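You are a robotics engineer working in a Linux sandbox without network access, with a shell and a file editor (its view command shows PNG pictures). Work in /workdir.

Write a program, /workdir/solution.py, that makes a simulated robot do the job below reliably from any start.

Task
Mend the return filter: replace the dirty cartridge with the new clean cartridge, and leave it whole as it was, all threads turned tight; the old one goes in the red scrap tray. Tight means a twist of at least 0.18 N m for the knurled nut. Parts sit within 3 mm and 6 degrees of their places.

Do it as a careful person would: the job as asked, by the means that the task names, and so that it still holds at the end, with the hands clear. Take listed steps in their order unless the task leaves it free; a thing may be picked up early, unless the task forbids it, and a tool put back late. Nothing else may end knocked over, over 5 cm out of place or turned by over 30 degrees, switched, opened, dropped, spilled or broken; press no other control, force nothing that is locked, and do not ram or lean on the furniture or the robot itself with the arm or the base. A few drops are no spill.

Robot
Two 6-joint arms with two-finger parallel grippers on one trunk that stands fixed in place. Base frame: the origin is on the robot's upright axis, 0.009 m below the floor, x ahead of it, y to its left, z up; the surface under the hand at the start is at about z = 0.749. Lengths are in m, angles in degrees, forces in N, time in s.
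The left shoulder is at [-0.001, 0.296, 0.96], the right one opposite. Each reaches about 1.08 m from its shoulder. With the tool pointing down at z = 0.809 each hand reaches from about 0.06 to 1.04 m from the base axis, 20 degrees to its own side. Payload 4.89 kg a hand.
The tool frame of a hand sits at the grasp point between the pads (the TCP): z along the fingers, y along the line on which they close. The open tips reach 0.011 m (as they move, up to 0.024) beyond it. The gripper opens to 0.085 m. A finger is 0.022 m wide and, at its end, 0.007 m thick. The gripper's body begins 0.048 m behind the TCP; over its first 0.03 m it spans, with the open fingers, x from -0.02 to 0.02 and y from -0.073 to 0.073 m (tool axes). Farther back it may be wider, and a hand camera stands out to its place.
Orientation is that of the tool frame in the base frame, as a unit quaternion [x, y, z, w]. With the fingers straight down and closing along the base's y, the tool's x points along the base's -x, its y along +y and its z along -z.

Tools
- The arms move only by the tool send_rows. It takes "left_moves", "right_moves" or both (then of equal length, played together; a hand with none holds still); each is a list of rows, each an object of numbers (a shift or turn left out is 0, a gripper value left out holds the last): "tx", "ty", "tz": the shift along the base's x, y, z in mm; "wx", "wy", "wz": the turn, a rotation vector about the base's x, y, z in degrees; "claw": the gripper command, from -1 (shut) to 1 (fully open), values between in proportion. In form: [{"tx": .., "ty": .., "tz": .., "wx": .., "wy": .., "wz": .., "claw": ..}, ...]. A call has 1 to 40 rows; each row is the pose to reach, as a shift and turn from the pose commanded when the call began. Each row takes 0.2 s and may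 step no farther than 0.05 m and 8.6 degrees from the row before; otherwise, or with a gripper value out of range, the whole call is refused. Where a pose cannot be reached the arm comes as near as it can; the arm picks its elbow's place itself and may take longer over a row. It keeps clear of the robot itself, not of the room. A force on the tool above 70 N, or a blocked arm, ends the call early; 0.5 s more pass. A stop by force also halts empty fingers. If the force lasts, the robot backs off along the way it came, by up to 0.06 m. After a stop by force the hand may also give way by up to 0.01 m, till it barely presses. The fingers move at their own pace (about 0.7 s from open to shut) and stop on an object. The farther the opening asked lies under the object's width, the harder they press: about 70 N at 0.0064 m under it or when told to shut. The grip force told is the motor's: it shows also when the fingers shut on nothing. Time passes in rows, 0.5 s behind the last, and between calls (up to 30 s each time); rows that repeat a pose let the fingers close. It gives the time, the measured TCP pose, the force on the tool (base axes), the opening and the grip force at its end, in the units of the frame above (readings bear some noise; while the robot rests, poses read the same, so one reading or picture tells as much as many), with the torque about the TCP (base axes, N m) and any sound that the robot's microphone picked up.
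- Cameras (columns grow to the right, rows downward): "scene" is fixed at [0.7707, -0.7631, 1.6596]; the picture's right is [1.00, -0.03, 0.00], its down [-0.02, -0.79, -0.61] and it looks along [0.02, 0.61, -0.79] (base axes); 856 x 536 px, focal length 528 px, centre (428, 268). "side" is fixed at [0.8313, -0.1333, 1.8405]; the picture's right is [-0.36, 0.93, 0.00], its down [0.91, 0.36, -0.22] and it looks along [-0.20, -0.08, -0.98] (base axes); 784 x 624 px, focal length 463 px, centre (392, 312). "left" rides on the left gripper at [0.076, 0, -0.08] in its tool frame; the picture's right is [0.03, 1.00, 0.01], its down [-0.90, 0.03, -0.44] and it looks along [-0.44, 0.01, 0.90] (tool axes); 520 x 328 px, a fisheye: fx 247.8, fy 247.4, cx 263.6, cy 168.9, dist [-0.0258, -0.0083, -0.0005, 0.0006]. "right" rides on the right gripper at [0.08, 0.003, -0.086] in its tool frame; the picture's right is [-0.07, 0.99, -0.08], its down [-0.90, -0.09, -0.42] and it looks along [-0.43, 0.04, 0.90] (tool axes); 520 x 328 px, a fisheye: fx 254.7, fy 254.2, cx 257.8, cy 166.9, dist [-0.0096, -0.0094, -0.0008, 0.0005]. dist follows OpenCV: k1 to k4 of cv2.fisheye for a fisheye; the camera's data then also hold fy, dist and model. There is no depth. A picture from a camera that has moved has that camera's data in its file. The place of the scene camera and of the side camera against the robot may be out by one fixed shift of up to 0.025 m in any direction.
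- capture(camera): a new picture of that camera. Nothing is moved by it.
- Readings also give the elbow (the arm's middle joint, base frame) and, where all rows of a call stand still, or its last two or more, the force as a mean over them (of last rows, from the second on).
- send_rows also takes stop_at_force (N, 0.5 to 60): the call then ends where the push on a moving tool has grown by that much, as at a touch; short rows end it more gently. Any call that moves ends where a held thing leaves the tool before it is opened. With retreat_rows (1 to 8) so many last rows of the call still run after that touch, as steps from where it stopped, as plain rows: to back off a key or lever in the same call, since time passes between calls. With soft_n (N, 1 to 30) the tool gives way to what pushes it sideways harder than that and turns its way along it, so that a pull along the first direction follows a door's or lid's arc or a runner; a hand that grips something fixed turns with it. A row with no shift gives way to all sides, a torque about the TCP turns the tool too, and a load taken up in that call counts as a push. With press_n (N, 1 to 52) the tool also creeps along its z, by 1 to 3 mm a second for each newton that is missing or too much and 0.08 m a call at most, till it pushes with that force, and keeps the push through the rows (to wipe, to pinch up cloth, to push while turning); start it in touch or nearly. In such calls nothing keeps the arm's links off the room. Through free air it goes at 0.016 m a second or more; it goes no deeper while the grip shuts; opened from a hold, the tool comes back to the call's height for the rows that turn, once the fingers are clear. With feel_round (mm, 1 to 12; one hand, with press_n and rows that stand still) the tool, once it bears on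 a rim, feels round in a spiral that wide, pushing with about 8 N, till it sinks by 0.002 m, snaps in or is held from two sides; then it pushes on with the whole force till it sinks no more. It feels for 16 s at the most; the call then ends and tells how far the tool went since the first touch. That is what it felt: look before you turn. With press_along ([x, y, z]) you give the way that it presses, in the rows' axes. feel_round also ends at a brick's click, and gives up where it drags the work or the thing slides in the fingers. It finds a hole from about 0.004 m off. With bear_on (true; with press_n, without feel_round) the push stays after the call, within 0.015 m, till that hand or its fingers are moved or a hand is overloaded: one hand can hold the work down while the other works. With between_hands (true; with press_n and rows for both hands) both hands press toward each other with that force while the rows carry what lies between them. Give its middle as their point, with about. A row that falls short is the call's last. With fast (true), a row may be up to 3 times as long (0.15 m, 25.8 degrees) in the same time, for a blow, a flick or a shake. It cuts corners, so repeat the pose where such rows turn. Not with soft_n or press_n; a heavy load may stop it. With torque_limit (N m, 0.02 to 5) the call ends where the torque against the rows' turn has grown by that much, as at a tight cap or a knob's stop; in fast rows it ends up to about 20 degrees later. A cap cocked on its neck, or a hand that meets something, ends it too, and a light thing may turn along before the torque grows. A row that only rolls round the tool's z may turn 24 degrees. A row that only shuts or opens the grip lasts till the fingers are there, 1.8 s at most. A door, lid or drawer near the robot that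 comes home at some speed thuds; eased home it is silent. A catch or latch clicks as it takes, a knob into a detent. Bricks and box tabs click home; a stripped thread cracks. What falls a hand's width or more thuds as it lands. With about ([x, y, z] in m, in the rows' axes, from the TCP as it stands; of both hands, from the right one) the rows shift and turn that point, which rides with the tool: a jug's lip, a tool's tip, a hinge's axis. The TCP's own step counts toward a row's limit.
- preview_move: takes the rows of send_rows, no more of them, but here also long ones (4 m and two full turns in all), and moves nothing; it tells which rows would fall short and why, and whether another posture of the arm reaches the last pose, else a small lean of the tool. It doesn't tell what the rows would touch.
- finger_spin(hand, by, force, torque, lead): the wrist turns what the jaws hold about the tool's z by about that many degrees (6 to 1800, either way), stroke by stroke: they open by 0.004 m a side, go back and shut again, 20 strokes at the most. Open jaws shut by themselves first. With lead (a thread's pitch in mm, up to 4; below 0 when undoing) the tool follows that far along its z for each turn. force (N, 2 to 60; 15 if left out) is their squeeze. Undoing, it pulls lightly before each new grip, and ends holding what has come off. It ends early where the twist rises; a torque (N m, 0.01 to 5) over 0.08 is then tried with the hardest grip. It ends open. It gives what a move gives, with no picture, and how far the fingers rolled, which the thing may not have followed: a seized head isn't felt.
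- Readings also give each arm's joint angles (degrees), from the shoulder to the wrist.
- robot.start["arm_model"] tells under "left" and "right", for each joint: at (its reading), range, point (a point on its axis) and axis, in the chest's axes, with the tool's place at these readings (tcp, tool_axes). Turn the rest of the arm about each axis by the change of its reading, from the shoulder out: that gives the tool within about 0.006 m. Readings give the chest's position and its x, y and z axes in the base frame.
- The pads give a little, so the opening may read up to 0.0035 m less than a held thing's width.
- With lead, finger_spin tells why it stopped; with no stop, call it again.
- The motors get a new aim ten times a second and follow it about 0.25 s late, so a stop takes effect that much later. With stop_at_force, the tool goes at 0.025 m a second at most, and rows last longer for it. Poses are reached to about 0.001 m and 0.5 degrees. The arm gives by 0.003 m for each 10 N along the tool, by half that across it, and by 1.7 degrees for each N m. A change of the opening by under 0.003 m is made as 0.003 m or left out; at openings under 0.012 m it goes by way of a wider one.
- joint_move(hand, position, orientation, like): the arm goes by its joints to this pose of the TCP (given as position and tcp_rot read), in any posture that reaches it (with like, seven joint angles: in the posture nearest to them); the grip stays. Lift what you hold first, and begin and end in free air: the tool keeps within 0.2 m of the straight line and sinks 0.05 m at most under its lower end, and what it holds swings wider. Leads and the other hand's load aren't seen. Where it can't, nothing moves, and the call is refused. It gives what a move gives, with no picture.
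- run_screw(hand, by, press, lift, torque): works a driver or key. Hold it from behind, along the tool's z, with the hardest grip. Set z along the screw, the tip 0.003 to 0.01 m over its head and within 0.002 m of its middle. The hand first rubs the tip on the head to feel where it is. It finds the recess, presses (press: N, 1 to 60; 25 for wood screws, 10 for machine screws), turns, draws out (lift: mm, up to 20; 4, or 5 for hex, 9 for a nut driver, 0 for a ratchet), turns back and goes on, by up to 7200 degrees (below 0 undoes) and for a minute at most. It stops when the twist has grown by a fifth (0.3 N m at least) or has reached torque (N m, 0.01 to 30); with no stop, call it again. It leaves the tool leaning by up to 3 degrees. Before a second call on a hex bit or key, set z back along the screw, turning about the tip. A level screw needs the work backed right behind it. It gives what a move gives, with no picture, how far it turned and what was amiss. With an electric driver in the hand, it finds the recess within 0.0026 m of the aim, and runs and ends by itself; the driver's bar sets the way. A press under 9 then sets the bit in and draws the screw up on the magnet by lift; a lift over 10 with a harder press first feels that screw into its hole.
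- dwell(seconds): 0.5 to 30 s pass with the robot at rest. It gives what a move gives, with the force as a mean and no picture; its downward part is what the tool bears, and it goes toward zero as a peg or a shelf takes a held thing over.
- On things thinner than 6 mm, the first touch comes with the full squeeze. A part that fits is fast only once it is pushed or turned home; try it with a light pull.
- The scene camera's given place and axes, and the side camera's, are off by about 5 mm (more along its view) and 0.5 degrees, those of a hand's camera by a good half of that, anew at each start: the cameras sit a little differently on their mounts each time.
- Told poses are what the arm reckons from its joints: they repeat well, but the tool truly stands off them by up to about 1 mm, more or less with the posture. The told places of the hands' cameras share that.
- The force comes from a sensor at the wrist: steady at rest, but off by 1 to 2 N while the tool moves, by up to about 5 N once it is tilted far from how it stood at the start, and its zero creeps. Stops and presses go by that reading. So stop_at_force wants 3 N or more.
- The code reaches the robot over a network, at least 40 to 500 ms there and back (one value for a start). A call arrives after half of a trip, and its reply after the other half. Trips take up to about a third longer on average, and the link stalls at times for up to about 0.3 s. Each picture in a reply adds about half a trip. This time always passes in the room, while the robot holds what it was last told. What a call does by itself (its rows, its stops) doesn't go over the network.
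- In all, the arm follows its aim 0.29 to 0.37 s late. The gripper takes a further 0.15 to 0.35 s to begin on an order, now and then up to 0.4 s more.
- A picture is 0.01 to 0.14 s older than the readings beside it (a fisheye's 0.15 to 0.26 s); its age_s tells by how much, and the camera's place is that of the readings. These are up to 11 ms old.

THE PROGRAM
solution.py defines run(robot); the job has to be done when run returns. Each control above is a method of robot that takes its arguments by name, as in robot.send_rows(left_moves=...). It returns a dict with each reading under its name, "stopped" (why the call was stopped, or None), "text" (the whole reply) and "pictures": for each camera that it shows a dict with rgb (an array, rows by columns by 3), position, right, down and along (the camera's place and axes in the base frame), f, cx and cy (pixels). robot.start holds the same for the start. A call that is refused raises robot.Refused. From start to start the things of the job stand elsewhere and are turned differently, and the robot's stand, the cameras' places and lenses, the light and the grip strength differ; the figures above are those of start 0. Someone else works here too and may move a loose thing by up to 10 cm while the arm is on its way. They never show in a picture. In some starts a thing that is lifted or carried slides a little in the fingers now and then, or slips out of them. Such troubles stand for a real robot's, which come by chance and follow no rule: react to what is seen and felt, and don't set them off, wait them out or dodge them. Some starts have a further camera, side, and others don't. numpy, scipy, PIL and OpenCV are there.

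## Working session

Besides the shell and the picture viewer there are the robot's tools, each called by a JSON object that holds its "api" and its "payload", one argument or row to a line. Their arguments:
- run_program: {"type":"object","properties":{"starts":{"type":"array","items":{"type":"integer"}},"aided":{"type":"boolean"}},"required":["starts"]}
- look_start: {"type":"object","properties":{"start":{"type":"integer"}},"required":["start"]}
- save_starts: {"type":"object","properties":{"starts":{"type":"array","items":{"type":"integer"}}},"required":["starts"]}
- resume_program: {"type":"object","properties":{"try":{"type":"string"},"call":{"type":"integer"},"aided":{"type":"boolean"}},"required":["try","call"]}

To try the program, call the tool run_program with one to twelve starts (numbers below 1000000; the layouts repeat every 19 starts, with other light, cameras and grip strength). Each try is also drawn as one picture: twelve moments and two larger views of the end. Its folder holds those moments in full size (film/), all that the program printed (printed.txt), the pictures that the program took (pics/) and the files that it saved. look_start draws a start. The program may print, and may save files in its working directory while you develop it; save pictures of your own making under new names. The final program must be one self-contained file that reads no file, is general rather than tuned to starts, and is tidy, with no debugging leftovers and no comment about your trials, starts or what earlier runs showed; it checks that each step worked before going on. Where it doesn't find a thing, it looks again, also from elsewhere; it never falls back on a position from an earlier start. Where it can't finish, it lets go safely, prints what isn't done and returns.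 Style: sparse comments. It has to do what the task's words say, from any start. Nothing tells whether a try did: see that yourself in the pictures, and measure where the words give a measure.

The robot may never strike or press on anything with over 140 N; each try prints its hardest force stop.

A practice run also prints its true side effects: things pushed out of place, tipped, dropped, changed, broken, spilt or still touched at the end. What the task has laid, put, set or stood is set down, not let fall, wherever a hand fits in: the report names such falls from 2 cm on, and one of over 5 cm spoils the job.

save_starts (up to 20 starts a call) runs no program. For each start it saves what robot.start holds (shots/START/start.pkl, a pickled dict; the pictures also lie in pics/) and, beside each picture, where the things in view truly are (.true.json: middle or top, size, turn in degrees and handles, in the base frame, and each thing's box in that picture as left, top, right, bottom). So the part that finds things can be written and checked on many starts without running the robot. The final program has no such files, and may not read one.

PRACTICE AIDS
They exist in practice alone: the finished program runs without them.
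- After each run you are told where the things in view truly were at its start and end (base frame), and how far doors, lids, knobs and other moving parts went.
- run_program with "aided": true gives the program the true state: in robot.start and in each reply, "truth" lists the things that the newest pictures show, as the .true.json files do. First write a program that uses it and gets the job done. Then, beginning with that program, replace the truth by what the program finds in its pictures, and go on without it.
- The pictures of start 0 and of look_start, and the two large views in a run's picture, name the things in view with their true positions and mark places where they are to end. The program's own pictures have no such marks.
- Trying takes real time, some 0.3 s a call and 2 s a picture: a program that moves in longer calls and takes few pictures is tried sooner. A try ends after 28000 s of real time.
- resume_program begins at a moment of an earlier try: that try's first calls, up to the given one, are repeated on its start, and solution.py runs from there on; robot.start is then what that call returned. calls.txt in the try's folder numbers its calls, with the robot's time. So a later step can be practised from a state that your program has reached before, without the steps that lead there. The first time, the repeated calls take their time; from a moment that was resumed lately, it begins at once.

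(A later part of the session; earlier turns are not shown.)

```bash
cd /workdir && cat src/50_scene.py src/55_survey.py
```

```text
TRAY_RIM, TRAY_FLOOR, BOARD_THICKNESS = 30, 4, 8
SEATS = {"cartridge": BOWL_FLOOR, "valve": BOWL_FLOOR + CARTRIDGE_TOP - VALVE_STUB, "cover": FLANGE_TOP,
         "nut": FLANGE_TOP + COVER_FLANGE}
# The least turn about its axis after which a thing is the same again; round things have none.
SYMMETRY = {"housing": 180, "tray": 180, "cover": 180, "valve": 60}
# The tilts, about its own x, at which a thing can rest.
RESTS = {"nut": (0, 180, 90, 45), "valve": (0, 180, 100, 54), "cartridge": (0, 90), "cover": (0, 180, 95, 135),
         "housing": (0,), "tray": (0,)}
AREAS = {"nut": 500, "valve": 650, "cartridge": 2600, "cover": 7000, "housing": 18000, "tray": 19000}


class Thing:
    def __init__(self, name, kind, shape, seat=None):
        self.name, self.kind, self.shape, self.seat = name, kind, shape, seat
        self.pose, self.seated, self.missing = None, False, True

    @property
    def solid(self):
        return self.shape, self.pose

    @property
    def middle(self):
        return self.pose(self.shape.middle)

    def spin(self, pose):
        return (Z,) if self.kind in SYMMETRY or 20 < pose.tilt < 160 else ()

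    def orientations(self, tilt):
        step = 15 if self.shape.radius < 0.03 else 10
        span = 360 if tilt % 180 else SYMMETRY.get(self.kind, 1)
        rolls = (0, 30) if self.kind == "valve" and tilt == 54 else (0,)
        return [turn(Z, yaw) @ turn(X, tilt) @ turn(Z, roll) for yaw in range(0, span, step) for roll in rolls]


def turned(pose, degrees):
    return Pose(pose.p, pose.R @ turn(Z, degrees))


def tray_shape(length, width):
    x, y = length / 2, width / 2
    walls = [box(1.5, y, side * (x - 1.5)) for side in (-1, 1)] + [box(x, 1.5, 0, side * (y - 1.5)) for side in (-1, 1)]
    return Shape([(box(x, y), 0, TRAY_FLOOR)] + [(wall, 0, TRAY_RIM) for wall in walls], spacing=5)


def colour_of(kind, view):
    """The pixels that have the colour by which such a thing is told from others."""
    rgb = view.smooth
    if kind in SYMMETRY:
        return is_brass(rgb) if kind == "valve" else is_orange(rgb)
    green = is_green(rgb)
    return (rgb.max(2) < 0.9 * np.median(rgb[green][:, 1] if green.sum() > 500 else rgb)) & ~green & ~is_orange(rgb)


class Scene:
    """Where the things of the job are."""

    def __init__(self, board, housing, size):
        def part(name, kind, x=0.0):
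            return Thing(name, kind, make_shape(kind, size), Pose(np.array([x, 0, SEATS[kind]]) * self.unit))

        self.board, self.size, self.unit = board, size, size * MM
        self.housing = Thing("filter bowl", "housing", make_shape("housing", size))
        self.tray = Thing("scrap tray", "tray", None)
        self.nuts = [part("near nut", "nut", -STUD_X), part("far nut", "nut", STUD_X)]
        self.cover, self.valve = part("cover", "cover"), part("bypass valve", "valve")
        self.dirty, self.clean = part("dirty cartridge", "cartridge"), part("clean cartridge", "cartridge")
        fitted = [*self.nuts, self.cover, self.valve, self.dirty]
        self.things = [self.housing, self.tray, self.clean, *fitted]
        for thing in fitted:
            thing.seated, thing.missing = True, False
        self.place(self.housing, housing)

    def place(self, thing, pose):
        thing.pose, thing.missing = pose, False
        for part in self.things:
            if thing is self.housing and part.seated:
                part.pose = pose * part.seat

    def solids(self, *but):
        return [thing.solid for thing in self.things if not thing.missing and thing not in but]

    def ground(self, points):
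        return self.board.z - BOARD_THICKNESS * MM * (self.board.inset(points) < -3 * MM)

    def room(self, solids, *but):
        """How far the solids stay from the bench and from the things on it."""
        skin = np.concatenate([pose(shape.skin) for shape, pose in solids])
        low, high = skin.min(0) - 0.05, skin.max(0) + 0.05
        near = [(shape, pose) for shape, pose in self.solids(*but)
                if ((pose(shape.skin) > low) & (pose(shape.skin) < high)).all(1).any()]
        return min([(skin[:, 2] - self.ground(skin)).min()] + [gap(one, other) for one in solids for other in near])

    def link_room(self, links):
        points = np.concatenate([np.linspace(a, b, 3 + int(norm(b - a) / 0.03)) for a, b, _ in links[2:]])
        low = points[points[:, 2] < self.board.z + 0.22]
        if not len(low):
            return 1.0
        apart = [low[:, 2] - self.board.z] + [shape.distance(pose, low) for shape, pose in self.solids()]
        return np.min(apart) - links[-1][2]

    def plausible(self, thing, pose, support, views):
        """Whether a fit has enough edges for it, and the thing's colour rather than the board's within them."""
        if thing is self.housing:
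            return support > 0.48
        counts = np.array([0, 0, 1])
        for view in views:
            inner = thing.shape.silhouette(pose, view) & view.uncovered()
            counts += [colour_of(thing.kind, view)[inner].sum(), is_green(view.smooth)[inner].sum(), inner.sum()]
        dbg_pose("plausible", thing, pose, support, counts[:2] / counts[2])  #dbg
        return support > 0.48 and counts[0] > 0.15 * counts[2] and counts[1] < 0.35 * counts[2]

    def confirm(self, thing, view):
        """Refines the place of a thing that should be in the view; tells whether it is there."""
        starts = [thing.pose] + [thing.pose.shifted(heading(a) * 5 * MM) for a in range(0, 360, 60)]
        for tried in (starts[:1], starts):
            pose, support = best_fit(thing.shape, tried, [view], spin=thing.spin(thing.pose), others=self.solids(thing))
            if support > 0.65:
                break
        if thing is self.housing: dbg_pose("confirm", thing, pose, support)  #dbg
        if not self.plausible(thing, pose, support, [view]):
            return False
        self.place(thing, pose)
        return True

    def confirm_seated(self, part, views):
        """Tells whether a part shows on its seat."""
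        seat, others = self.housing.pose * part.seat, self.solids(part)
        starts = [turned(seat, yaw).shifted(Z * rise * MM) for rise in ((0, 4, 8) if part.kind == "nut" else (0,))
                  for yaw in ((0, 20, -20) if part.kind == "valve" else (0,))]
        pose, support = best_fit(part.shape, starts, views, slide=(Z,), spin=part.spin(seat), others=others)
        _, support = fit_edges(part.shape, pose, views, others=others, reaches=(2, 1.5))
        dbg_pose("seated", part, pose, support, (pose.p[2] - seat.p[2]) / MM)  #dbg
        if support < 0.5:
            return False
        part.seated = True
        self.place(part, pose if part.kind == "nut" else Pose(seat.p, pose.R))
        return True

    def hints(self, thing, view):
        """Places in the view where the thing might be, the likeliest first."""
        colour = colour_of(thing.kind, view)
        on_board = self.board.inset(view.on_plane(np.indices(colour.shape[::-1]).T, self.board.z)) > 6 * MM
        unknown = view.uncovered(self.solids(thing))
        masks = [colour & (view.uncovered() if thing.kind == "valve" else unknown),
                 unknown & (colour | on_board & ~is_green(view.smooth))]
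        found = []
        for blob, centre in (item for mask in masks for item in blobs(opened(mask, 1), 25)):
            spot = view.on_plane(centre, self.board.z + (thing.shape.height if thing.shape else TRAY_RIM * MM) / 2)
            ratio = blob.sum() * (norm(spot - view.eye) / MM / view.focal[0]) ** 2 / AREAS[thing.kind]
            astray = max(-self.board.inset(spot), 0)
            cluttered = astray > 0.01 and self.board.at(self.board.to_clutter, spot) == 0
            if 0.2 < ratio < 2.5 and astray < 0.3 and colour[blob].mean() > 0.15 and not cluttered:
                found.append((abs(np.log(ratio)) + (astray > 0) + 5 * astray, spot))
        return [spot for _, spot in sorted(found, key=lambda item: item[0])]

    def footholds(self, thing, spot):
        """Points on the free level surfaces round the spot."""
        flat = plane_grid(at_height(spot, 0), 0.025 + thing.shape.radius / 3, 1.5 * MM).reshape(-1, 3)
        points, solids = [flat + Z * self.ground(flat)[:, None]], self.solids(thing)
        for shape, pose in solids:
            for top in {top for _, _, top in shape.prisms if shape.radius > 0.018 and pose.tilt < 5}:
                level = flat + Z * (pose.p[2] + top)
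                points.append(level[shape.distance(pose, level - Z * MM) < -0.5 * MM])
        points = np.concatenate(points)
        return points[np.all([shape.distance(pose, points + Z * 3 * MM) > 0 for shape, pose in solids], 0)]

    def recognise(self, thing, spots, views):
        """Tries to make the thing out near the spots, however it may lie."""
        if thing.shape is None:
            return self.measure_tray(spots[0], views)
        shape, others = thing.shape, self.solids(thing)
        maps = [edge_maps(view, others, 3 if shape.radius < 0.018 else 5) for view in views]
        grounds = [points for points in (self.footholds(thing, spot) for spot in spots) if len(points)]
        fits = []
        for tilt in RESTS[thing.kind]:
            swept = [sweep(shape, R, points, views, maps) for R in thing.orientations(tilt) for points in grounds]
            for start, _ in sorted(swept, key=lambda fit: -fit[1])[:3]:
                fits.append(fit_edges(shape, start, views, spin=thing.spin(start), others=others))
        fits.sort(key=lambda fit: -fit[1])
        dbg("fits", *[f"{p.tilt:.0f}:{s:.2f}" for p, s in fits])  #dbg
        if not fits:
            return False
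        pose, support = fits[0]
        if thing.seat:
            free = best_fit(shape, [start for start, _ in fits[:4]], views, slide=(X, Y, Z), spin=(X, Y, Z),
                            others=others, reaches=(6, 5, 4, 3, 3, 2, 2, 1.5))
            dbg_pose("free", thing, *free)  #dbg
            pose, support = free if free[1] > support + 0.08 else fits[0]
        if not self.plausible(thing, pose, support, views):
            return False
        if thing.pose and pose.tilt < 20:
            change = pose.yaw - thing.pose.yaw
            pose = turned(pose, wrap(change, SYMMETRY.get(thing.kind, 1)) - change)
        self.place(thing, pose)
        return True

    def measure_tray(self, spot, views):
        grid = plane_grid(at_height(spot, self.board.z), 0.13, MM)
        votes = np.zeros(grid.shape[:2])
        for view in views:
            near = norm(view.on_plane(np.indices(view.rgb.shape[1::-1]).T, spot[2]) - spot) < 0.13
            for blob, _ in blobs(is_orange(view.smooth) & near & view.uncovered(self.solids()), 500)[:1]:
                outline = cv2.convexHull(cv2.findNonZero(blob.astype(np.uint8)))
                filled = cv2.fillConvexPoly(np.zeros(blob.shape, np.uint8), outline, 1)
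                votes += view.laid_out(filled, grid + Z * TRAY_FLOOR * MM) & view.laid_out(
                    filled, grid + Z * TRAY_RIM * MM)
        cells = np.float32(grid[votes >= 2][:, :2] / MM)
        if len(cells) < 0.5 * AREAS["tray"]:
            return False
        (x, y), (length, width), yaw = cv2.minAreaRect(cells)
        dbg("tray", x, y, length, width, yaw, len(cells) / length / width)  #dbg
        if len(cells) < 0.85 * length * width:
            return False
        self.tray.shape = tray_shape(length, width)
        self.place(self.tray, Pose([x * MM, y * MM, self.board.z], turn(Z, yaw)))
        return True


BENCH_Z = 0.749
LOOKOUT = 0.37


def ready_arm(robot):
    """Chooses the arm nearer to the filter and draws the other back; gives it with the filter's rough place."""
    arms = [Arm(robot, hand) for hand in ("right", "left")]
    pictures = robot.start["pictures"]

    def views():
        yield from (View(pictures[name]) for name in ("scene", "side") if name in pictures)
        for arm in arms:
            arm.withdraw(BENCH_Z)
        yield View(robot.capture(camera="scene")["pictures"]["scene"])
        for arm in arms:
            for across in (0.0, 0.6, 1.2):
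                arm.move(Pose([0.55, across * arm.linkage.base[1], BENCH_Z + LOOKOUT], DOWN))
                yield arm.look()
            arm.withdraw(BENCH_Z)

    for view in views():
        guess = spot_housing(view, BENCH_Z)
        if guess is not None:
            worker, idle = sorted(arms, key=lambda arm: norm(guess - arm.linkage.base))
            idle.withdraw(BENCH_Z)
            return worker, guess
    raise Failed("the filter was not found")


def look_over(arm, guess):
    ahead = arm.linkage.azimuth(guess)
    above = Pose(guess + Z * LOOKOUT, turn(Z, ahead))
    arm.move(Pose(at_height(arm.tool.p, above.p[2]), arm.tool.R), opening=FULL_OPEN)
    views = []
    for offset in ((-0.2, -0.25, 0), (0.08, -0.28, 0), (0.08, 0, 0), (-0.1, 0.25, 0), (-0.25, 0, 0), (0, 0, 0)):
        goal = Pose(above(offset), pointing(ahead))
        arm.move(arm.linkage.within_reach(goal))
        views.append(arm.look())
    return views


def touch_board(arm, board, view, guess):
    """Feels the board's height on a bare spot well away from the filter."""
    spots = board.spots(guess)
    bare = board.at(board.depth(view.laid_out(is_green(view.smooth), board.grid)), spots)
    spot = spots[np.argmax(np.minimum(np.minimum(bare, 0.06), norm(spots - guess) - 0.1)
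                           - 0.05 * norm(spots - guess) - 0.02 * norm(spots - arm.linkage.base))]
    down = Pose(spot + Z * 0.055, pointing(arm.linkage.azimuth(spot)))
    arm.move(down.shifted(Z * 0.2), down, opening=0.025)
    touched = arm.feel(-Z * 0.06)
    z = arm.tool.p[2] - tip_reach(arm.opening)
    arm.move(down.shifted(Z * 0.12))
    if not touched:
        raise Failed("the board was not felt")
    return z


def survey(arm, guess):
    """Measures the board, the filter and the hand camera's mount."""
    high = look_over(arm, guess)
    guess = at_height(guess, touch_board(arm, Board(high, guess), high[-1], guess))
    for view in high[::-1]:
        housing = match_bolts(view, guess, 0.98, 0.06)
        if housing is None:
            continue
        ahead = arm.linkage.azimuth(housing.p)
        housing, close = Pose(housing.p, turn(Z, ahead + wrap(housing.yaw - ahead, 180))), []
        for side, lean in ((0, 0), (90, 0), (0, -25), (-90, 0)):
            yaw = housing.yaw + side
            goal = Pose(housing.p + Z * 0.17 + heading(yaw) * 0.035, pointing(yaw, lean))
            if arm.linkage.reaches(goal):
                arm.move(goal, opening=FULL_OPEN)
                close.append(arm.look())
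        housing, size, arm.mount, agreeing = calibrate(high + close, housing)
        dbg("calibrated", housing.p, housing.yaw, size, arm.mount / MM, agreeing)  #dbg
        if agreeing >= 14:
            return Scene(Board(high, housing.p), housing, size), high[::-1]
    raise Failed("the filter could not be measured")
```

```bash
cd /workdir && cat src/60_hand.py src/70_job.py
```

```text
# For each part in mm: its width in the fingers, the tips' height over its foot, the play before they shut,
# and how far it slides along its seat.
GRIPS = {"nut": (25.3, 9.5, 14, 9.1), "cover": (23.6, 52.5, 18, 41), "valve": (23.6, 14.5, 18, VALVE_STUB),
         "cartridge": (42.8, 49, 20, FLANGE_TOP - BOWL_FLOOR)}
LEANS = (0, 10, -10, 20, -20, 30, -30)


class Hand:
    """Moves, finds, takes and puts things with one arm."""

    def __init__(self, arm, scene):
        self.arm, self.scene, self.linkage = arm, scene, arm.linkage
        self.held, self.hold = None, None

    def load(self, tool, opening=None):
        solids = [(hand_shape(round(opening or self.arm.opening, 3)), tool)]
        return solids + [(self.held.shape, tool * self.hold)] if self.held else solids

    def risk(self, tool):
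        return self.scene.board.risk(self.linkage.solve(tool)[2])

    def check(self, stopped=None):
        if self.held:
            part = self.held
            part.pose = self.arm.tool * self.hold
            if self.arm.opening < 0.45 * GRIPS[part.kind][0] * self.scene.unit:
                self.held, part.missing = None, True
                raise Setback(f"the {part.name} slipped out of the fingers")
        if stopped:
            raise Setback(f"the arm was stopped: {stopped}")

    def travel(self, goal, opening=None):
        """Goes to the goal on the lowest arch that clears everything."""
        way = self.linkage.way(self.arm.tool, goal, lambda length, angle: np.linspace(0, 1, 2 + int(
            length / 0.012 + angle / 8)))
        lifts = np.arange(0, 0.25, 0.01)
        unsure = any(thing.missing for thing in self.scene.things)
        wide = max(opening or 0, self.arm.opening)
        for i, pose in enumerate(way):
            raised = (self.linkage.within_reach(pose.shifted(Z * lift)) for lift in lifts)
            way[i] = next((p for p in raised if (not unsure or p.p[2] > self.scene.board.z + 0.15)
                           and self.scene.room(self.load(p, wide), self.held) > 0.014), pose.shifted(Z * lifts[-1]))
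        heights, corners = np.array([pose.p[2] for pose in way]), [0]
        while corners[-1] < len(way) - 1:
            rise = heights[corners[-1] + 1:] - heights[corners[-1]]
            steps = np.arange(1, len(rise) + 1)
            corners.append(corners[-1] + steps[np.argmax(rise / steps + 1e-6 * steps)])
        if norm(way[0].p - self.arm.tool.p) > MM:
            self.check(self.arm.move(way[0]))
        self.check(self.arm.move(*[way[i] for i in corners[1:]], goal, opening=opening))

    def rise(self, by):
        self.check(self.arm.move(self.arm.tool.shifted(Z * by)))

    def look_at(self, spot, distance, side=0.0):
        ahead = self.linkage.azimuth(spot)
        aims = [turn(np.cross(heading(ahead), Z), lean) @ pointing(ahead + side) for lean in range(0, 60, 10)]
        poses = [Pose(spot - distance * R[:, 2], R) for R in aims]
        poses = [pose for pose in poses if self.linkage.reaches(pose)] or [self.linkage.within_reach(poses[3])]
        self.travel(poses[0], FULL_OPEN)
        return self.arm.look()

    def find(self, thing, views=()):
        """Searches in the given views, then from ever more places."""
        scene, tried = self.scene, []
        centre = at_height((thing.pose or scene.housing.pose).p, scene.board.z)

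        def outlooks():
            yield from views
            for offset, side in ((0, 0), (0.12, 60), (-0.12, -60), (0.3, 0), (0, 120)):
                yield self.look_at(centre + scene.housing.pose.R[:, 0] * offset, 0.34, side)

        for view in outlooks():
            fresh = [spot for spot in scene.hints(thing, view) if all(norm(spot - old) > 0.02 for old in tried)]
            for spot in fresh[:1]:
                tried.append(spot)
                distance = 0.15 if scene.board.inset(spot) > 0 and thing is not scene.tray else 0.25
                if scene.recognise(thing, spot, [self.look_at(spot, distance, side) for side in (-70, 70, 0)]):
                    return
        raise Failed(f"the {thing.name} was not found")

    def expect(self, thing, view):
        if not self.scene.confirm(thing, view):
            thing.missing = True
            raise Setback(f"the {thing.name} is not where it was")

    def regard(self, part):
        view = self.arm.look()
        self.expect(self.scene.housing if part.seated else part, view)
        if part.seated and self.scene.confirm_seated(part, [view]) is None:
            part.seated, part.missing = False, True
            raise Setback(f"the {part.name} is not on its seat")

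    def grip_pose(self, part, yaw, lean):
        """The tool's pose in the part's frame."""
        width, tips = (value * self.scene.unit for value in GRIPS[part.kind][:2])
        bite, R = (part.shape.height - tips) / 2, pointing(yaw, lean)
        pinch = Z * (tips + bite + 4 * MM * abs(np.sin(np.radians(lean))))
        return Pose(pinch - R[:, 2] * (tip_reach(width) - bite), R)

    def open_for(self, part):
        width, _, play, _ = GRIPS[part.kind]
        return width * self.scene.unit + play * MM

    def choose_grip(self, part, leans):
        options = []
        for rank, lean in enumerate(leans):
            for yaw in range(0, 360, 60 if part.kind in SYMMETRY else 15):
                grip = self.grip_pose(part, yaw, lean)
                tool = part.pose * grip
                if self.linkage.reaches(tool) and self.linkage.reaches(tool.shifted(Z * 0.06), 10):
                    veer = abs(wrap(swing_and_yaw(tool.R)[1] - self.scene.housing.pose.yaw))
                    options.append((rank + veer / 100 + 20 * self.risk(tool), grip))
        options.sort(key=lambda option: option[0])
        for least in (5 * MM, 2 * MM, 0):
            for _, grip in options:
                others = [thing for thing in self.scene.things if part.seated and thing.seated]
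                hand = self.load(part.pose * grip, self.open_for(part))
                if self.scene.room(hand, part) > 0 and self.scene.room(
                        hand, part, *others, self.scene.housing if part.seated else None) > least:
                    return grip
        raise Failed(f"the {part.name} lies where the hand cannot take it")

    def reach_round(self, part, leans=LEANS):
        """Brings the open fingers round the part; gives the part's pose in the tool frame."""
        for _ in range(3):
            grip, before = self.choose_grip(part, leans), part.pose
            self.travel((part.pose * grip).shifted(Z * 0.05), self.open_for(part))
            self.regard(part)
            if norm(part.pose.p - before.p) < 0.01 and norm(rotvec(part.pose.R @ before.R.T)) < 15:
                break
        goal = part.pose * grip
        depth = part.pose(part.shape.skin)[:, 2].max() - goal.p[2] + 0.029
        self.arm.settle(goal.shifted(Z * depth))
        if self.arm.feel(Z * (goal.p[2] - self.arm.tool.p[2])):
            self.rise(0.04)
            raise Setback(f"the fingers met something on their way round the {part.name}")
        return grip.inverse().shifted((goal.p - self.arm.tool.p) @ goal.R * [1, 0, 1])

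    def take(self, part, hold):
        """Checks that the shut fingers have the part, and draws it off its seat."""
        width, _, _, travel = (value * self.scene.unit for value in GRIPS[part.kind])
        dbg("take", part.name, self.arm.opening, width, hold.p)  #dbg
        if abs(self.arm.opening - width) > 2.5 * MM:
            self.arm.grip(self.open_for(part))
            self.rise(0.04)
            raise Setback(f"the fingers did not close on the {part.name}")
        seated, part.seated = part.seated, False
        self.held, self.hold = part, hold
        if seated:
            self.check(self.arm.feel(Z * (6 * MM if part.kind == "nut" else travel + 6 * MM), 55, 5 * MM))

    def pick(self, part, leans=LEANS):
        hold = self.reach_round(part, leans)
        self.arm.grip(0)
        self.take(part, hold)

    def regard_held(self, view):
        """Measures whether the part has slid in the fingers."""
        part, tool = self.held, self.arm.tool
        across, hinge, along = tool.R.T
        pose, support = fit_edges(part.shape, part.pose, [view], (across, along), (hinge,))
        slid, tipped = tool.R.T @ (pose(part.shape.middle) - part.middle), rotvec(pose.R @ part.pose.R.T) @ hinge
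        dbg_pose("held", part, pose, support, slid / MM, tipped)  #dbg
        if support > 0.35 and (norm(slid) > 2.5 * MM or abs(tipped) > 5):
            self.hold = tool.inverse() * pose

    def tool_for(self, pose):
        return pose * self.hold.inverse()

    def hover(self, pose, height):
        self.travel(self.tool_for(pose).shifted(Z * height))
        view = self.arm.look()
        self.regard_held(view)
        return view

    def lower(self, pose, force=5.0):
        """Lowers the held part until it bears; gives how far above the pose that was."""
        goal = self.tool_for(pose)
        self.arm.feel(Z * (goal.p[2] - self.arm.tool.p[2] - 6 * MM), force)
        self.check()
        dbg("lowered", self.held.name, (self.arm.tool.p - goal.p) / MM)  #dbg
        return self.arm.tool.p[2] - goal.p[2]

    def let_go(self):
        part, self.held = self.held, None
        self.arm.grip(self.open_for(part))
        self.rise(0.05)

    def set_down(self, pose):
        part = self.held
        self.check(self.arm.move(self.tool_for(pose).shifted(Z * 0.012)))
        if self.lower(pose, 4) > 8 * MM:
            self.rise(0.02)
            raise Setback(f"something is in the way of the {part.name}")
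        part.pose = Pose(at_height(part.pose.p, pose.p[2]), pose.R)
        self.let_go()

    def park(self):
        """Stands the held part on the nearest free spot of the board."""
        part, scene = self.held, self.scene
        level = turn(Z, part.pose.yaw)
        for margin, risk in ((0.045, 0.005), (0.04, 0.03), (0.02, 1.0)):
            for spot in scene.board.spots(part.pose.p):
                pose = Pose(spot, level)
                tool = self.tool_for(pose)
                if (self.linkage.reaches(tool.shifted(Z * 0.06)) and self.risk(tool) < risk
                        and all(gap((part.shape, pose), other) > margin for other in scene.solids(part))
                        and scene.room(self.load(tool.shifted(Z * 0.012), FULL_OPEN)[:1], part) > 0.018):
                    self.hover(pose, 0.02)
                    self.set_down(pose)
                    return self.regard(part)
        raise Failed(f"there is no room to put the {part.name} down")

    def insert(self):
        """Lowers the held part onto its seat, feeling round for the way in."""
        part, scene = self.held, self.scene
        travel = GRIPS[part.kind][3] * scene.unit
        rest = travel if part.kind == "nut" else 0.0
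        self.expect(scene.housing, self.hover(scene.housing.pose * part.seat, travel + 0.025))
        seat, height = (scene.housing.pose * part.seat).shifted(Z * rest), travel - rest
        for radius, angle in [(0, 0), (0, 0)] + [(r, a) for r in (1.2, 2.4) for a in range(0, 360, 60)]:
            aim = seat.shifted(heading(seat.yaw + angle) * radius * MM)
            self.arm.settle(self.tool_for(aim).shifted(Z * (height + 4 * MM)))
            height = self.lower(aim)
            if height < 2 * MM:
                part.seated = True
                return
        raise Setback(f"the {part.name} does not go onto its seat")


TIGHT = 0.33


class Job:
    def __init__(self, hand):
        self.hand, self.arm, self.scene = hand, hand.arm, hand.scene

    def attempt(self, step, part):
        """Repeats a step after a setback, first emptying the hand and finding what has gone astray."""
        for _ in range(8):
            dbg_state(self, step, part)  #dbg
            try:
                if self.hand.held:
                    self.hand.park()
                for thing in self.scene.things:
                    if thing.missing:
                        self.hand.find(thing)
                return step(self, part)
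            except Setback as setback:
                print(f"{setback}; trying again")
        raise Failed(f"too many setbacks with the {part.name}")

    def unscrew(self, nut):
        if not nut.seated:
            return
        hold = self.hand.reach_round(nut, (0,))
        for _ in range(6):
            if "come off" in self.arm.spin(by=-1800, lead=-PITCH):
                self.hand.take(nut, hold)
                return self.hand.park()
        self.hand.rise(0.04)
        raise Setback(f"the {nut.name} does not come off")

    def lay_aside(self, part):
        if part.seated:
            self.hand.pick(part)
            self.hand.park()

    def tray_places(self, hold):
        """Poses of the old cartridge in the tray that the arm reaches with this hold, each with its cost."""
        tray, linkage = self.scene.tray, self.arm.linkage
        play = np.r_[tray.shape.prisms[0][0].max(0) - self.scene.dirty.shape.radius - 0.02, 0]
        places = []
        for offset in (np.array([x, y, 0]) for x in (0, -1, 1) for y in (0, -1, 1)):
            for yaw in range(0, 360, 15):
                pose = Pose(tray.pose(offset * play + Z * TRAY_FLOOR * MM), turn(Z, yaw))
                tool = pose * hold.inverse()
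                if linkage.reaches(tool) and linkage.reaches(tool.shifted(Z * 0.05), 10):
                    places.append((self.hand.risk(tool) + 0.004 * norm(offset), pose))
        return sorted(places, key=lambda place: place[0])

    def scrap(self, part):
        hand, tray = self.hand, self.scene.tray
        if not part.seated and tray.shape.distance(tray.pose, at_height(part.middle, tray.middle[2])) < -0.01:
            return
        costs = {}
        for lean in range(-40, 41, 5):
            for cost, _ in self.tray_places(hand.grip_pose(part, 0, lean).inverse())[:1]:
                costs[lean] = cost + 0.0002 * abs(lean)
        dbg("leans", {k: round(v, 3) for k, v in costs.items()})  #dbg
        hand.pick(part, sorted(costs, key=costs.get))
        places = self.tray_places(hand.hold)
        if not places:
            raise Setback("the tray cannot be reached with this hold")
        hand.expect(tray, hand.hover(places[0][1], 0.045))
        hand.set_down(places[0][1])
        hand.regard(part)

    def fit(self, part):
        if not part.seated:
            self.hand.pick(part)
            self.hand.insert()
            self.hand.let_go()
        self.hand.regard(part)

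    def screw_on(self, nut):
        if nut.seated:
            self.hand.reach_round(nut, (0,))
        else:
            self.hand.pick(nut)
            self.hand.insert()
            self.hand.held = None
        for _ in range(5):
            if "torque asked" in self.arm.spin(by=1800, lead=PITCH, torque=TIGHT):
                break
        self.hand.rise(0.05)
        self.hand.regard(nut)


def run(robot):
    arm, guess = ready_arm(robot)
    scene, views = survey(arm, guess)
    hand = Hand(arm, scene)
    job = Job(hand)
    dbg_job(job)  #dbg
    for thing in (scene.tray, scene.clean):
        hand.find(thing, views[:1])
    steps = [(Job.unscrew, scene.nuts[0]), (Job.unscrew, scene.nuts[1]), (Job.lay_aside, scene.cover),
             (Job.lay_aside, scene.valve), (Job.scrap, scene.dirty), (Job.fit, scene.clean), (Job.fit, scene.valve),
             (Job.fit, scene.cover), (Job.screw_on, scene.nuts[0]), (Job.screw_on, scene.nuts[1])]
    try:
        for step, part in steps:
            dbg("=====", step.__name__, part.name)  #dbg
            job.attempt(step, part)
    except Failed as why:
        print("FAILED", why)
    arm.move(arm.tool.shifted(Z * 0.15))
```

```bash
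cd /workdir && for f in dev/util.py dev/dbg.py dev/hook.py dev/t8.py dev/build.sh dev/hist.py dev/calls.py dev/sub.py; do echo "#### $f"; cat $f; done; ls runs; nproc; free -g
```

```text
#### dev/util.py
import glob,pickle,os
os.chdir('/workdir')
for f in sorted(glob.glob('src/*.py')): exec(compile(open(f).read(),f,'exec'))
np.set_printoptions(precision=4,suppress=True,linewidth=170)
FIX0=np.load('dev/fix0.npy')[6:]
def load(f,mount=FIX0):
    d=pickle.load(open(f,'rb')); v=View(d['pic'],np.ones(3),Pose(d['p'],Rotation.from_quat(d['q']).as_matrix()),mount); v.w=d['w']; return v
def overlay(v,items,size=440,pad=1.25):
    pts=np.concatenate([v.project(p(s.edges(p,v,[i for i in items if i[1] is not p])[0])) for s,p in items])
    lo,hi=pts.min(0),pts.max(0); c=(lo+hi)/2; k=size/((hi-lo).max()*pad)
    M=np.array([[k,0,size/2-k*c[0]],[0,k,size/2-k*c[1]]])
    im=cv2.warpAffine((255*(v.rgb/255)**0.7),M,(size,size),flags=cv2.INTER_CUBIC).clip(0,255).astype(np.uint8)[...,::-1].copy()
    for q in pts: cv2.circle(im,tuple(np.round((q*k+M[:,2])*8).astype(int).tolist()),7,(255,255,0),-1,cv2.LINE_AA,3)
    return im
def sheet(ims,cols,out='pics/z.png'):
    ims=list(ims)+[ims[0]*0]*(-len(ims)%cols)
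    cv2.imwrite(out,np.vstack([np.hstack(ims[i:i+cols]) for i in range(0,len(ims),cols)]))
def read_log(run):
    d=run if '/' in str(run) else glob.glob(f'runs/{int(run):03d}_*')[0]
    f=open(d+'/log.pkl','rb'); start=pickle.load(f); calls=[]
    while True:
        try: calls.append(pickle.load(f))
        except EOFError: return start,calls
def unpack_reply(r):
    return dict(r,pictures={k:dict(p,rgb=cv2.imdecode(p['rgb'],1)) for k,p in r['pictures'].items()})
class Diverged(BaseException): pass
class Replay:
    class Refused(Exception): pass
    def __init__(s,run,stop=None): s.start,s.calls=read_log(run); s.n=0; s.stop=stop or len(s.calls); s.truth=s.start.get('truth')
    def __getattr__(s,name):
        def call(**k):
            if s.n>=s.stop or s.calls[s.n][0]!=name: raise Diverged(f'{s.n} {name}')
            r=s.calls[s.n][2]; s.n+=1
            if isinstance(r,str): raise s.Refused(r)
            _S.n=s.n; _S.truth=r.get("truth") or _S.truth
            return unpack_reply(r)
        return call
def log_views(run,mount=np.zeros(6)):
    start,calls=read_log(run); last=start; out=[]
    for n,(name,k,r,where) in enumerate(calls,1):
        if isinstance(r,str): continue
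        if name!='capture': last=r; continue
        h=k['camera']
        if h not in('left','right'): continue
        t=Pose(last[h+'_position'],Rotation.from_quat(last[h+'_tcp_rot']).as_matrix()); w=last[h+'_gripper_width']
        v=View(unpack_reply(r)['pictures'][h],white_balance(start['pictures'][h]),t,mount,[(hand_shape(w,False),t)])
        v.n,v.where,v.truth,v.w=n,where,r.get('truth'),w; out.append(v)
    return start,out
def raw(v,scale=1):
    im=cv2.resize(v.rgb.clip(0,255).astype(np.uint8)[...,::-1],None,fx=scale,fy=scale,interpolation=cv2.INTER_AREA).copy()
    cv2.putText(im,f"{getattr(v,'n','')} {getattr(v,'where','')[-40:]}",(4,14),0,0.4,(0,255,255),1); return im
import sys
exec(open('dev/dbg.py').read().replace('open("dbg.txt", "w")','sys.stdout'))
def replay(d,stop=None,quiet=False):
    r=Replay(d,stop); _S.quiet=quiet
    try: run(r)
    except Diverged as e: print('diverged',e)
    _S.quiet=False
    return _S.job
#### dev/dbg.py


class _S:
    n, truth, job, quiet = 0, None, None, False


def _fmt(x):
    if isinstance(x, (float, np.floating)): return f"{x:.4g}"
    if isinstance(x, np.ndarray): return "[" + " ".join(f"{v:.4f}" if np.abs(x).max() < 1.3 and abs(x[-1]) > 0.7 and len(x) == 3 and x[0] > 0.3 else f"{v:.2g}" for v in x) + "]"
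    if isinstance(x, dict): return " ".join(f"{k}:{v}" for k, v in x.items())
    return str(x)


def dbg(*a):
    if not _S.quiet: print(f"#{_S.n}", *map(_fmt, a), file=_S.out, flush=True)


def dbg_job(job):
    _S.job = job


def dbg_state(job, step, part):
    if _S.out.name != "dbg.txt": return
    import pickle
    s, h = job.scene, job.hand
    pk = lambda p: p and (p.p, p.R)
    if not hasattr(_S, "board"):
        _S.board = 1
        pickle.dump(vars(s.board), open("board.pkl", "wb"))
    pickle.dump(dict(hand=job.arm.hand, mount=job.arm.mount, gains=job.arm.gains, size=s.size, step=(step.__name__, part.name),
                     things={t.name: (pk(t.pose), t.seated, t.missing) for t in s.things}, linkage=vars(job.arm.linkage),
                     tray=s.tray.shape and s.tray.shape.prisms[0][0], held=h.held and h.held.name, hold=pk(h.hold)),
                open(f"state{_S.n}.pkl", "wb"))


def dbg_reply(arm, options):
    r = arm.reading
    s = r["stopped"] or ""
    if "by" in options or s and "changed by as much" not in s:
        dbg("   reply t", r["t"], options, arm.tool.p, "w", arm.opening, "F", r[arm.hand + "_ft_force"], s)
    extra = [l for l in r["text"].split("\n") if not l.startswith(("left", "right", "chest", "t:", "stops so", "stopped in row", "truth"))]
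    if extra and "by" not in options: dbg("   text", str(extra)[:300])


def dbg_pose(tag, thing, pose, *more):
    m = pose(thing.shape.middle)
    key = "knurled nut" if thing.kind == "nut" else thing.name
    near = [t for t in _S.truth or [] if key in t["name"] and "centre" in t]
    note = ""
    if near:
        t = min(near, key=lambda t: norm(t["centre"] - m))
        note = f"| err {np.round((m - t['centre']) / MM, 1)} true yaw {t['yaw']} tilt {t['tilt']}"
    dbg(tag, thing.name, m, f"yaw {pose.yaw:.1f} tilt {pose.tilt:.0f}", *more, note)


_S.out = open("dbg.txt", "w")


def dbg_restore(d, n):
    import pickle
    st = pickle.load(open(f"{d}/state{n}.pkl", "rb"))
    board = Board.__new__(Board); vars(board).update(pickle.load(open(f"{d}/board.pkl", "rb")))
    scene = Scene(board, Pose(*st["things"]["filter bowl"][0]), st["size"])
    if st["tray"] is not None: scene.tray.shape = tray_shape(*st["tray"].max(0) * 2000)
    for t in scene.things:
        p, t.seated, t.missing = st["things"][t.name]; t.pose = p and Pose(*p)
    return st, scene
#### dev/hook.py


import pickle as _pickle, sys as _sys, time as _time, traceback as _tb
np.set_printoptions(precision=4, suppress=True, linewidth=200)


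class _Recorder:
    def __init__(self, robot):
        self._robot, self.start, self.Refused = robot, robot.start, robot.Refused
        self._file, self._n = open("log.pkl", "wb"), 0
        _pickle.dump(robot.start, self._file)

    def __getattr__(self, name):
        def call(**options):
            self._n += 1
            where = "/".join(f.name for f in _tb.extract_stack()[:-1] if f.filename == call.__code__.co_filename)
            try:
                reply = getattr(self._robot, name)(**options)
            except self.Refused as why:
                print(f"#{self._n} REFUSED {where} {why}")
                _pickle.dump((name, options, str(why), where), self._file)
                raise
            kept = dict(reply)
            _S.n, _S.truth = self._n, reply.get("truth") or _S.truth
            kept["pictures"] = {k: dict(p, rgb=cv2.imencode(".png", p["rgb"])[1]) for k, p in reply.get("pictures", {}).items()}
            _pickle.dump((name, options, kept, where), self._file)
            self._file.flush()
            return reply
        return call


_run = run


def run(robot):
    try:
        _run(_Recorder(robot))
    finally:
        print("cpu", _time.process_time())
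#### dev/t8.py
from util import *
import time
def case(d,name,state,first,ns):
    st,scene=dbg_restore(d,state); _,V=log_views(d,st['mount']); V={v.n:v for v in V}
    t=[t for t in scene.things if t.name==name][0]; t.missing=True; _S.truth=V[ns[-1]].truth; _S.n=first
    h=scene.hints(t,V[first]); print(d,np.array(h)[:3].tolist()); t0=time.time()
    if h: print(scene.recognise(t,h[:1],[V[n] for n in ns]),round(time.time()-t0,1))
for d in ('1','3','4','5','11'):
    d='runs/013_start'+d; n=max(int(f.split('state')[1][:-4]) for f in glob.glob(d+'/state*')); print(d,n,[(v.n,v.where.split('/')[-3]) for v in log_views(d)[1] if v.n>n][:9])
case('runs/013_start4','bypass valve',133,136,(138,140,142))
case('runs/013_start5','bypass valve',142,145,(147,149,151))
case('runs/013_start3','bypass valve',106,109,(111,113,115))
case('runs/013_start1','far nut',70,73,(73,))
case('runs/013_start11','far nut',217,217,(217,))
#### dev/build.sh
#!/bin/bash
# build.sh [extra files...]: src + extras -> solution.py ; no extras = final (drops dbg lines)
cd /workdir
if [ $# -eq 0 ]; then cat src/*.py | grep -v '#dbg$' > solution.py; else cat src/*.py "$@" > solution.py; fi
python3 -m py_compile solution.py && wc -l solution.py
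#### dev/hist.py
from util import *
# true in-hand poses and moves of things away from the hand
for d in sys.argv[1:]:
    start,calls=read_log(d); last=start; known={}; print('==',d); h='right'
    for n,(name,k,r,where) in enumerate(calls,1):
        if isinstance(r,str): continue
        if name!='capture': last=r; continue
        h=k['camera']
        if h=='scene': continue
        t=Pose(last[h+'_position'],Rotation.from_quat(last[h+'_tcp_rot']).as_matrix())
        for x in r['truth']:
            if 'centre' not in x: continue
            c=np.array(x['centre']); loc=t.inverse()(c); seen=known.setdefault(x['name'],[])
            if 'hover' in where and abs(loc[1])<.008 and norm(loc)<.056: print(f'  {n} held {x["name"][:14]} x{loc[0]*1000:.1f} z{loc[2]*1000:.1f} tilt{x["tilt"]}',end=';'); seen.append(c)
            elif seen and min(norm((c-s)[:2]) for s in seen)>.006: print(f'\n  {n} MOVED',x['name'],seen[-1],c,'yaw',x['yaw'],'tilt',x['tilt'],where[8:]); seen.append(c)
            else: seen.append(c)
    print()
#### dev/calls.py
from util import *
start,calls=read_log(sys.argv[1]); a,b=int(sys.argv[2]),int(sys.argv[3])
for n,(name,k,r,where) in list(enumerate(calls,1))[a-1:b]:
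    if isinstance(r,str) or name=='capture': print(n,name,where[8:],r if isinstance(r,str) else ''); continue
    h=k.get('hand') or ('left' if 'left_moves' in k else 'right'); rows=k.get(h+'_moves',[])
    R=Rotation.from_quat(r[h+'_tcp_rot']).as_matrix(); sw,yaw=swing_and_yaw(R)
    print(n,'/'.join(where.split('/')[-4:-1]),len(rows),[round(v,1) for v in rows[-1].values()] if rows else '',{a:b for a,b in k.items() if 'moves' not in a and a!='hand'} or '','t',r['t'],r[h+'_position'],f'y{yaw:.0f} s{norm(sw):.1f}','w',r[h+'_gripper_width'],'F',r[h+'_ft_force'],(r['stopped'] or '')[:int(sys.argv[4]) if len(sys.argv)>4 else 25])
#### dev/sub.py
def sub(f,a,b):
    import glob
    f=glob.glob(f'/workdir/src/{f}*')[0] if f.isdigit() else f
    s=open(f).read(); assert s.count(a)==1,(f,s.count(a),a); open(f,'w').write(s.replace(a,b,1))
002_start0
003_start0
004_start0
005_start0
006_start0
008_start0
009_start0
010_start10
010_start11
010_start14
010_start2
010_start26
010_start33
010_start4
010_start7
011_start0
012_start0
013_start1
013_start11
013_start2
013_start3
013_start33
013_start4
013_start5
013_start6
2
               total        used        free      shared  buff/cache   available
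Mem:               3           0           3           0           0           3
Swap:              0           0           0
```

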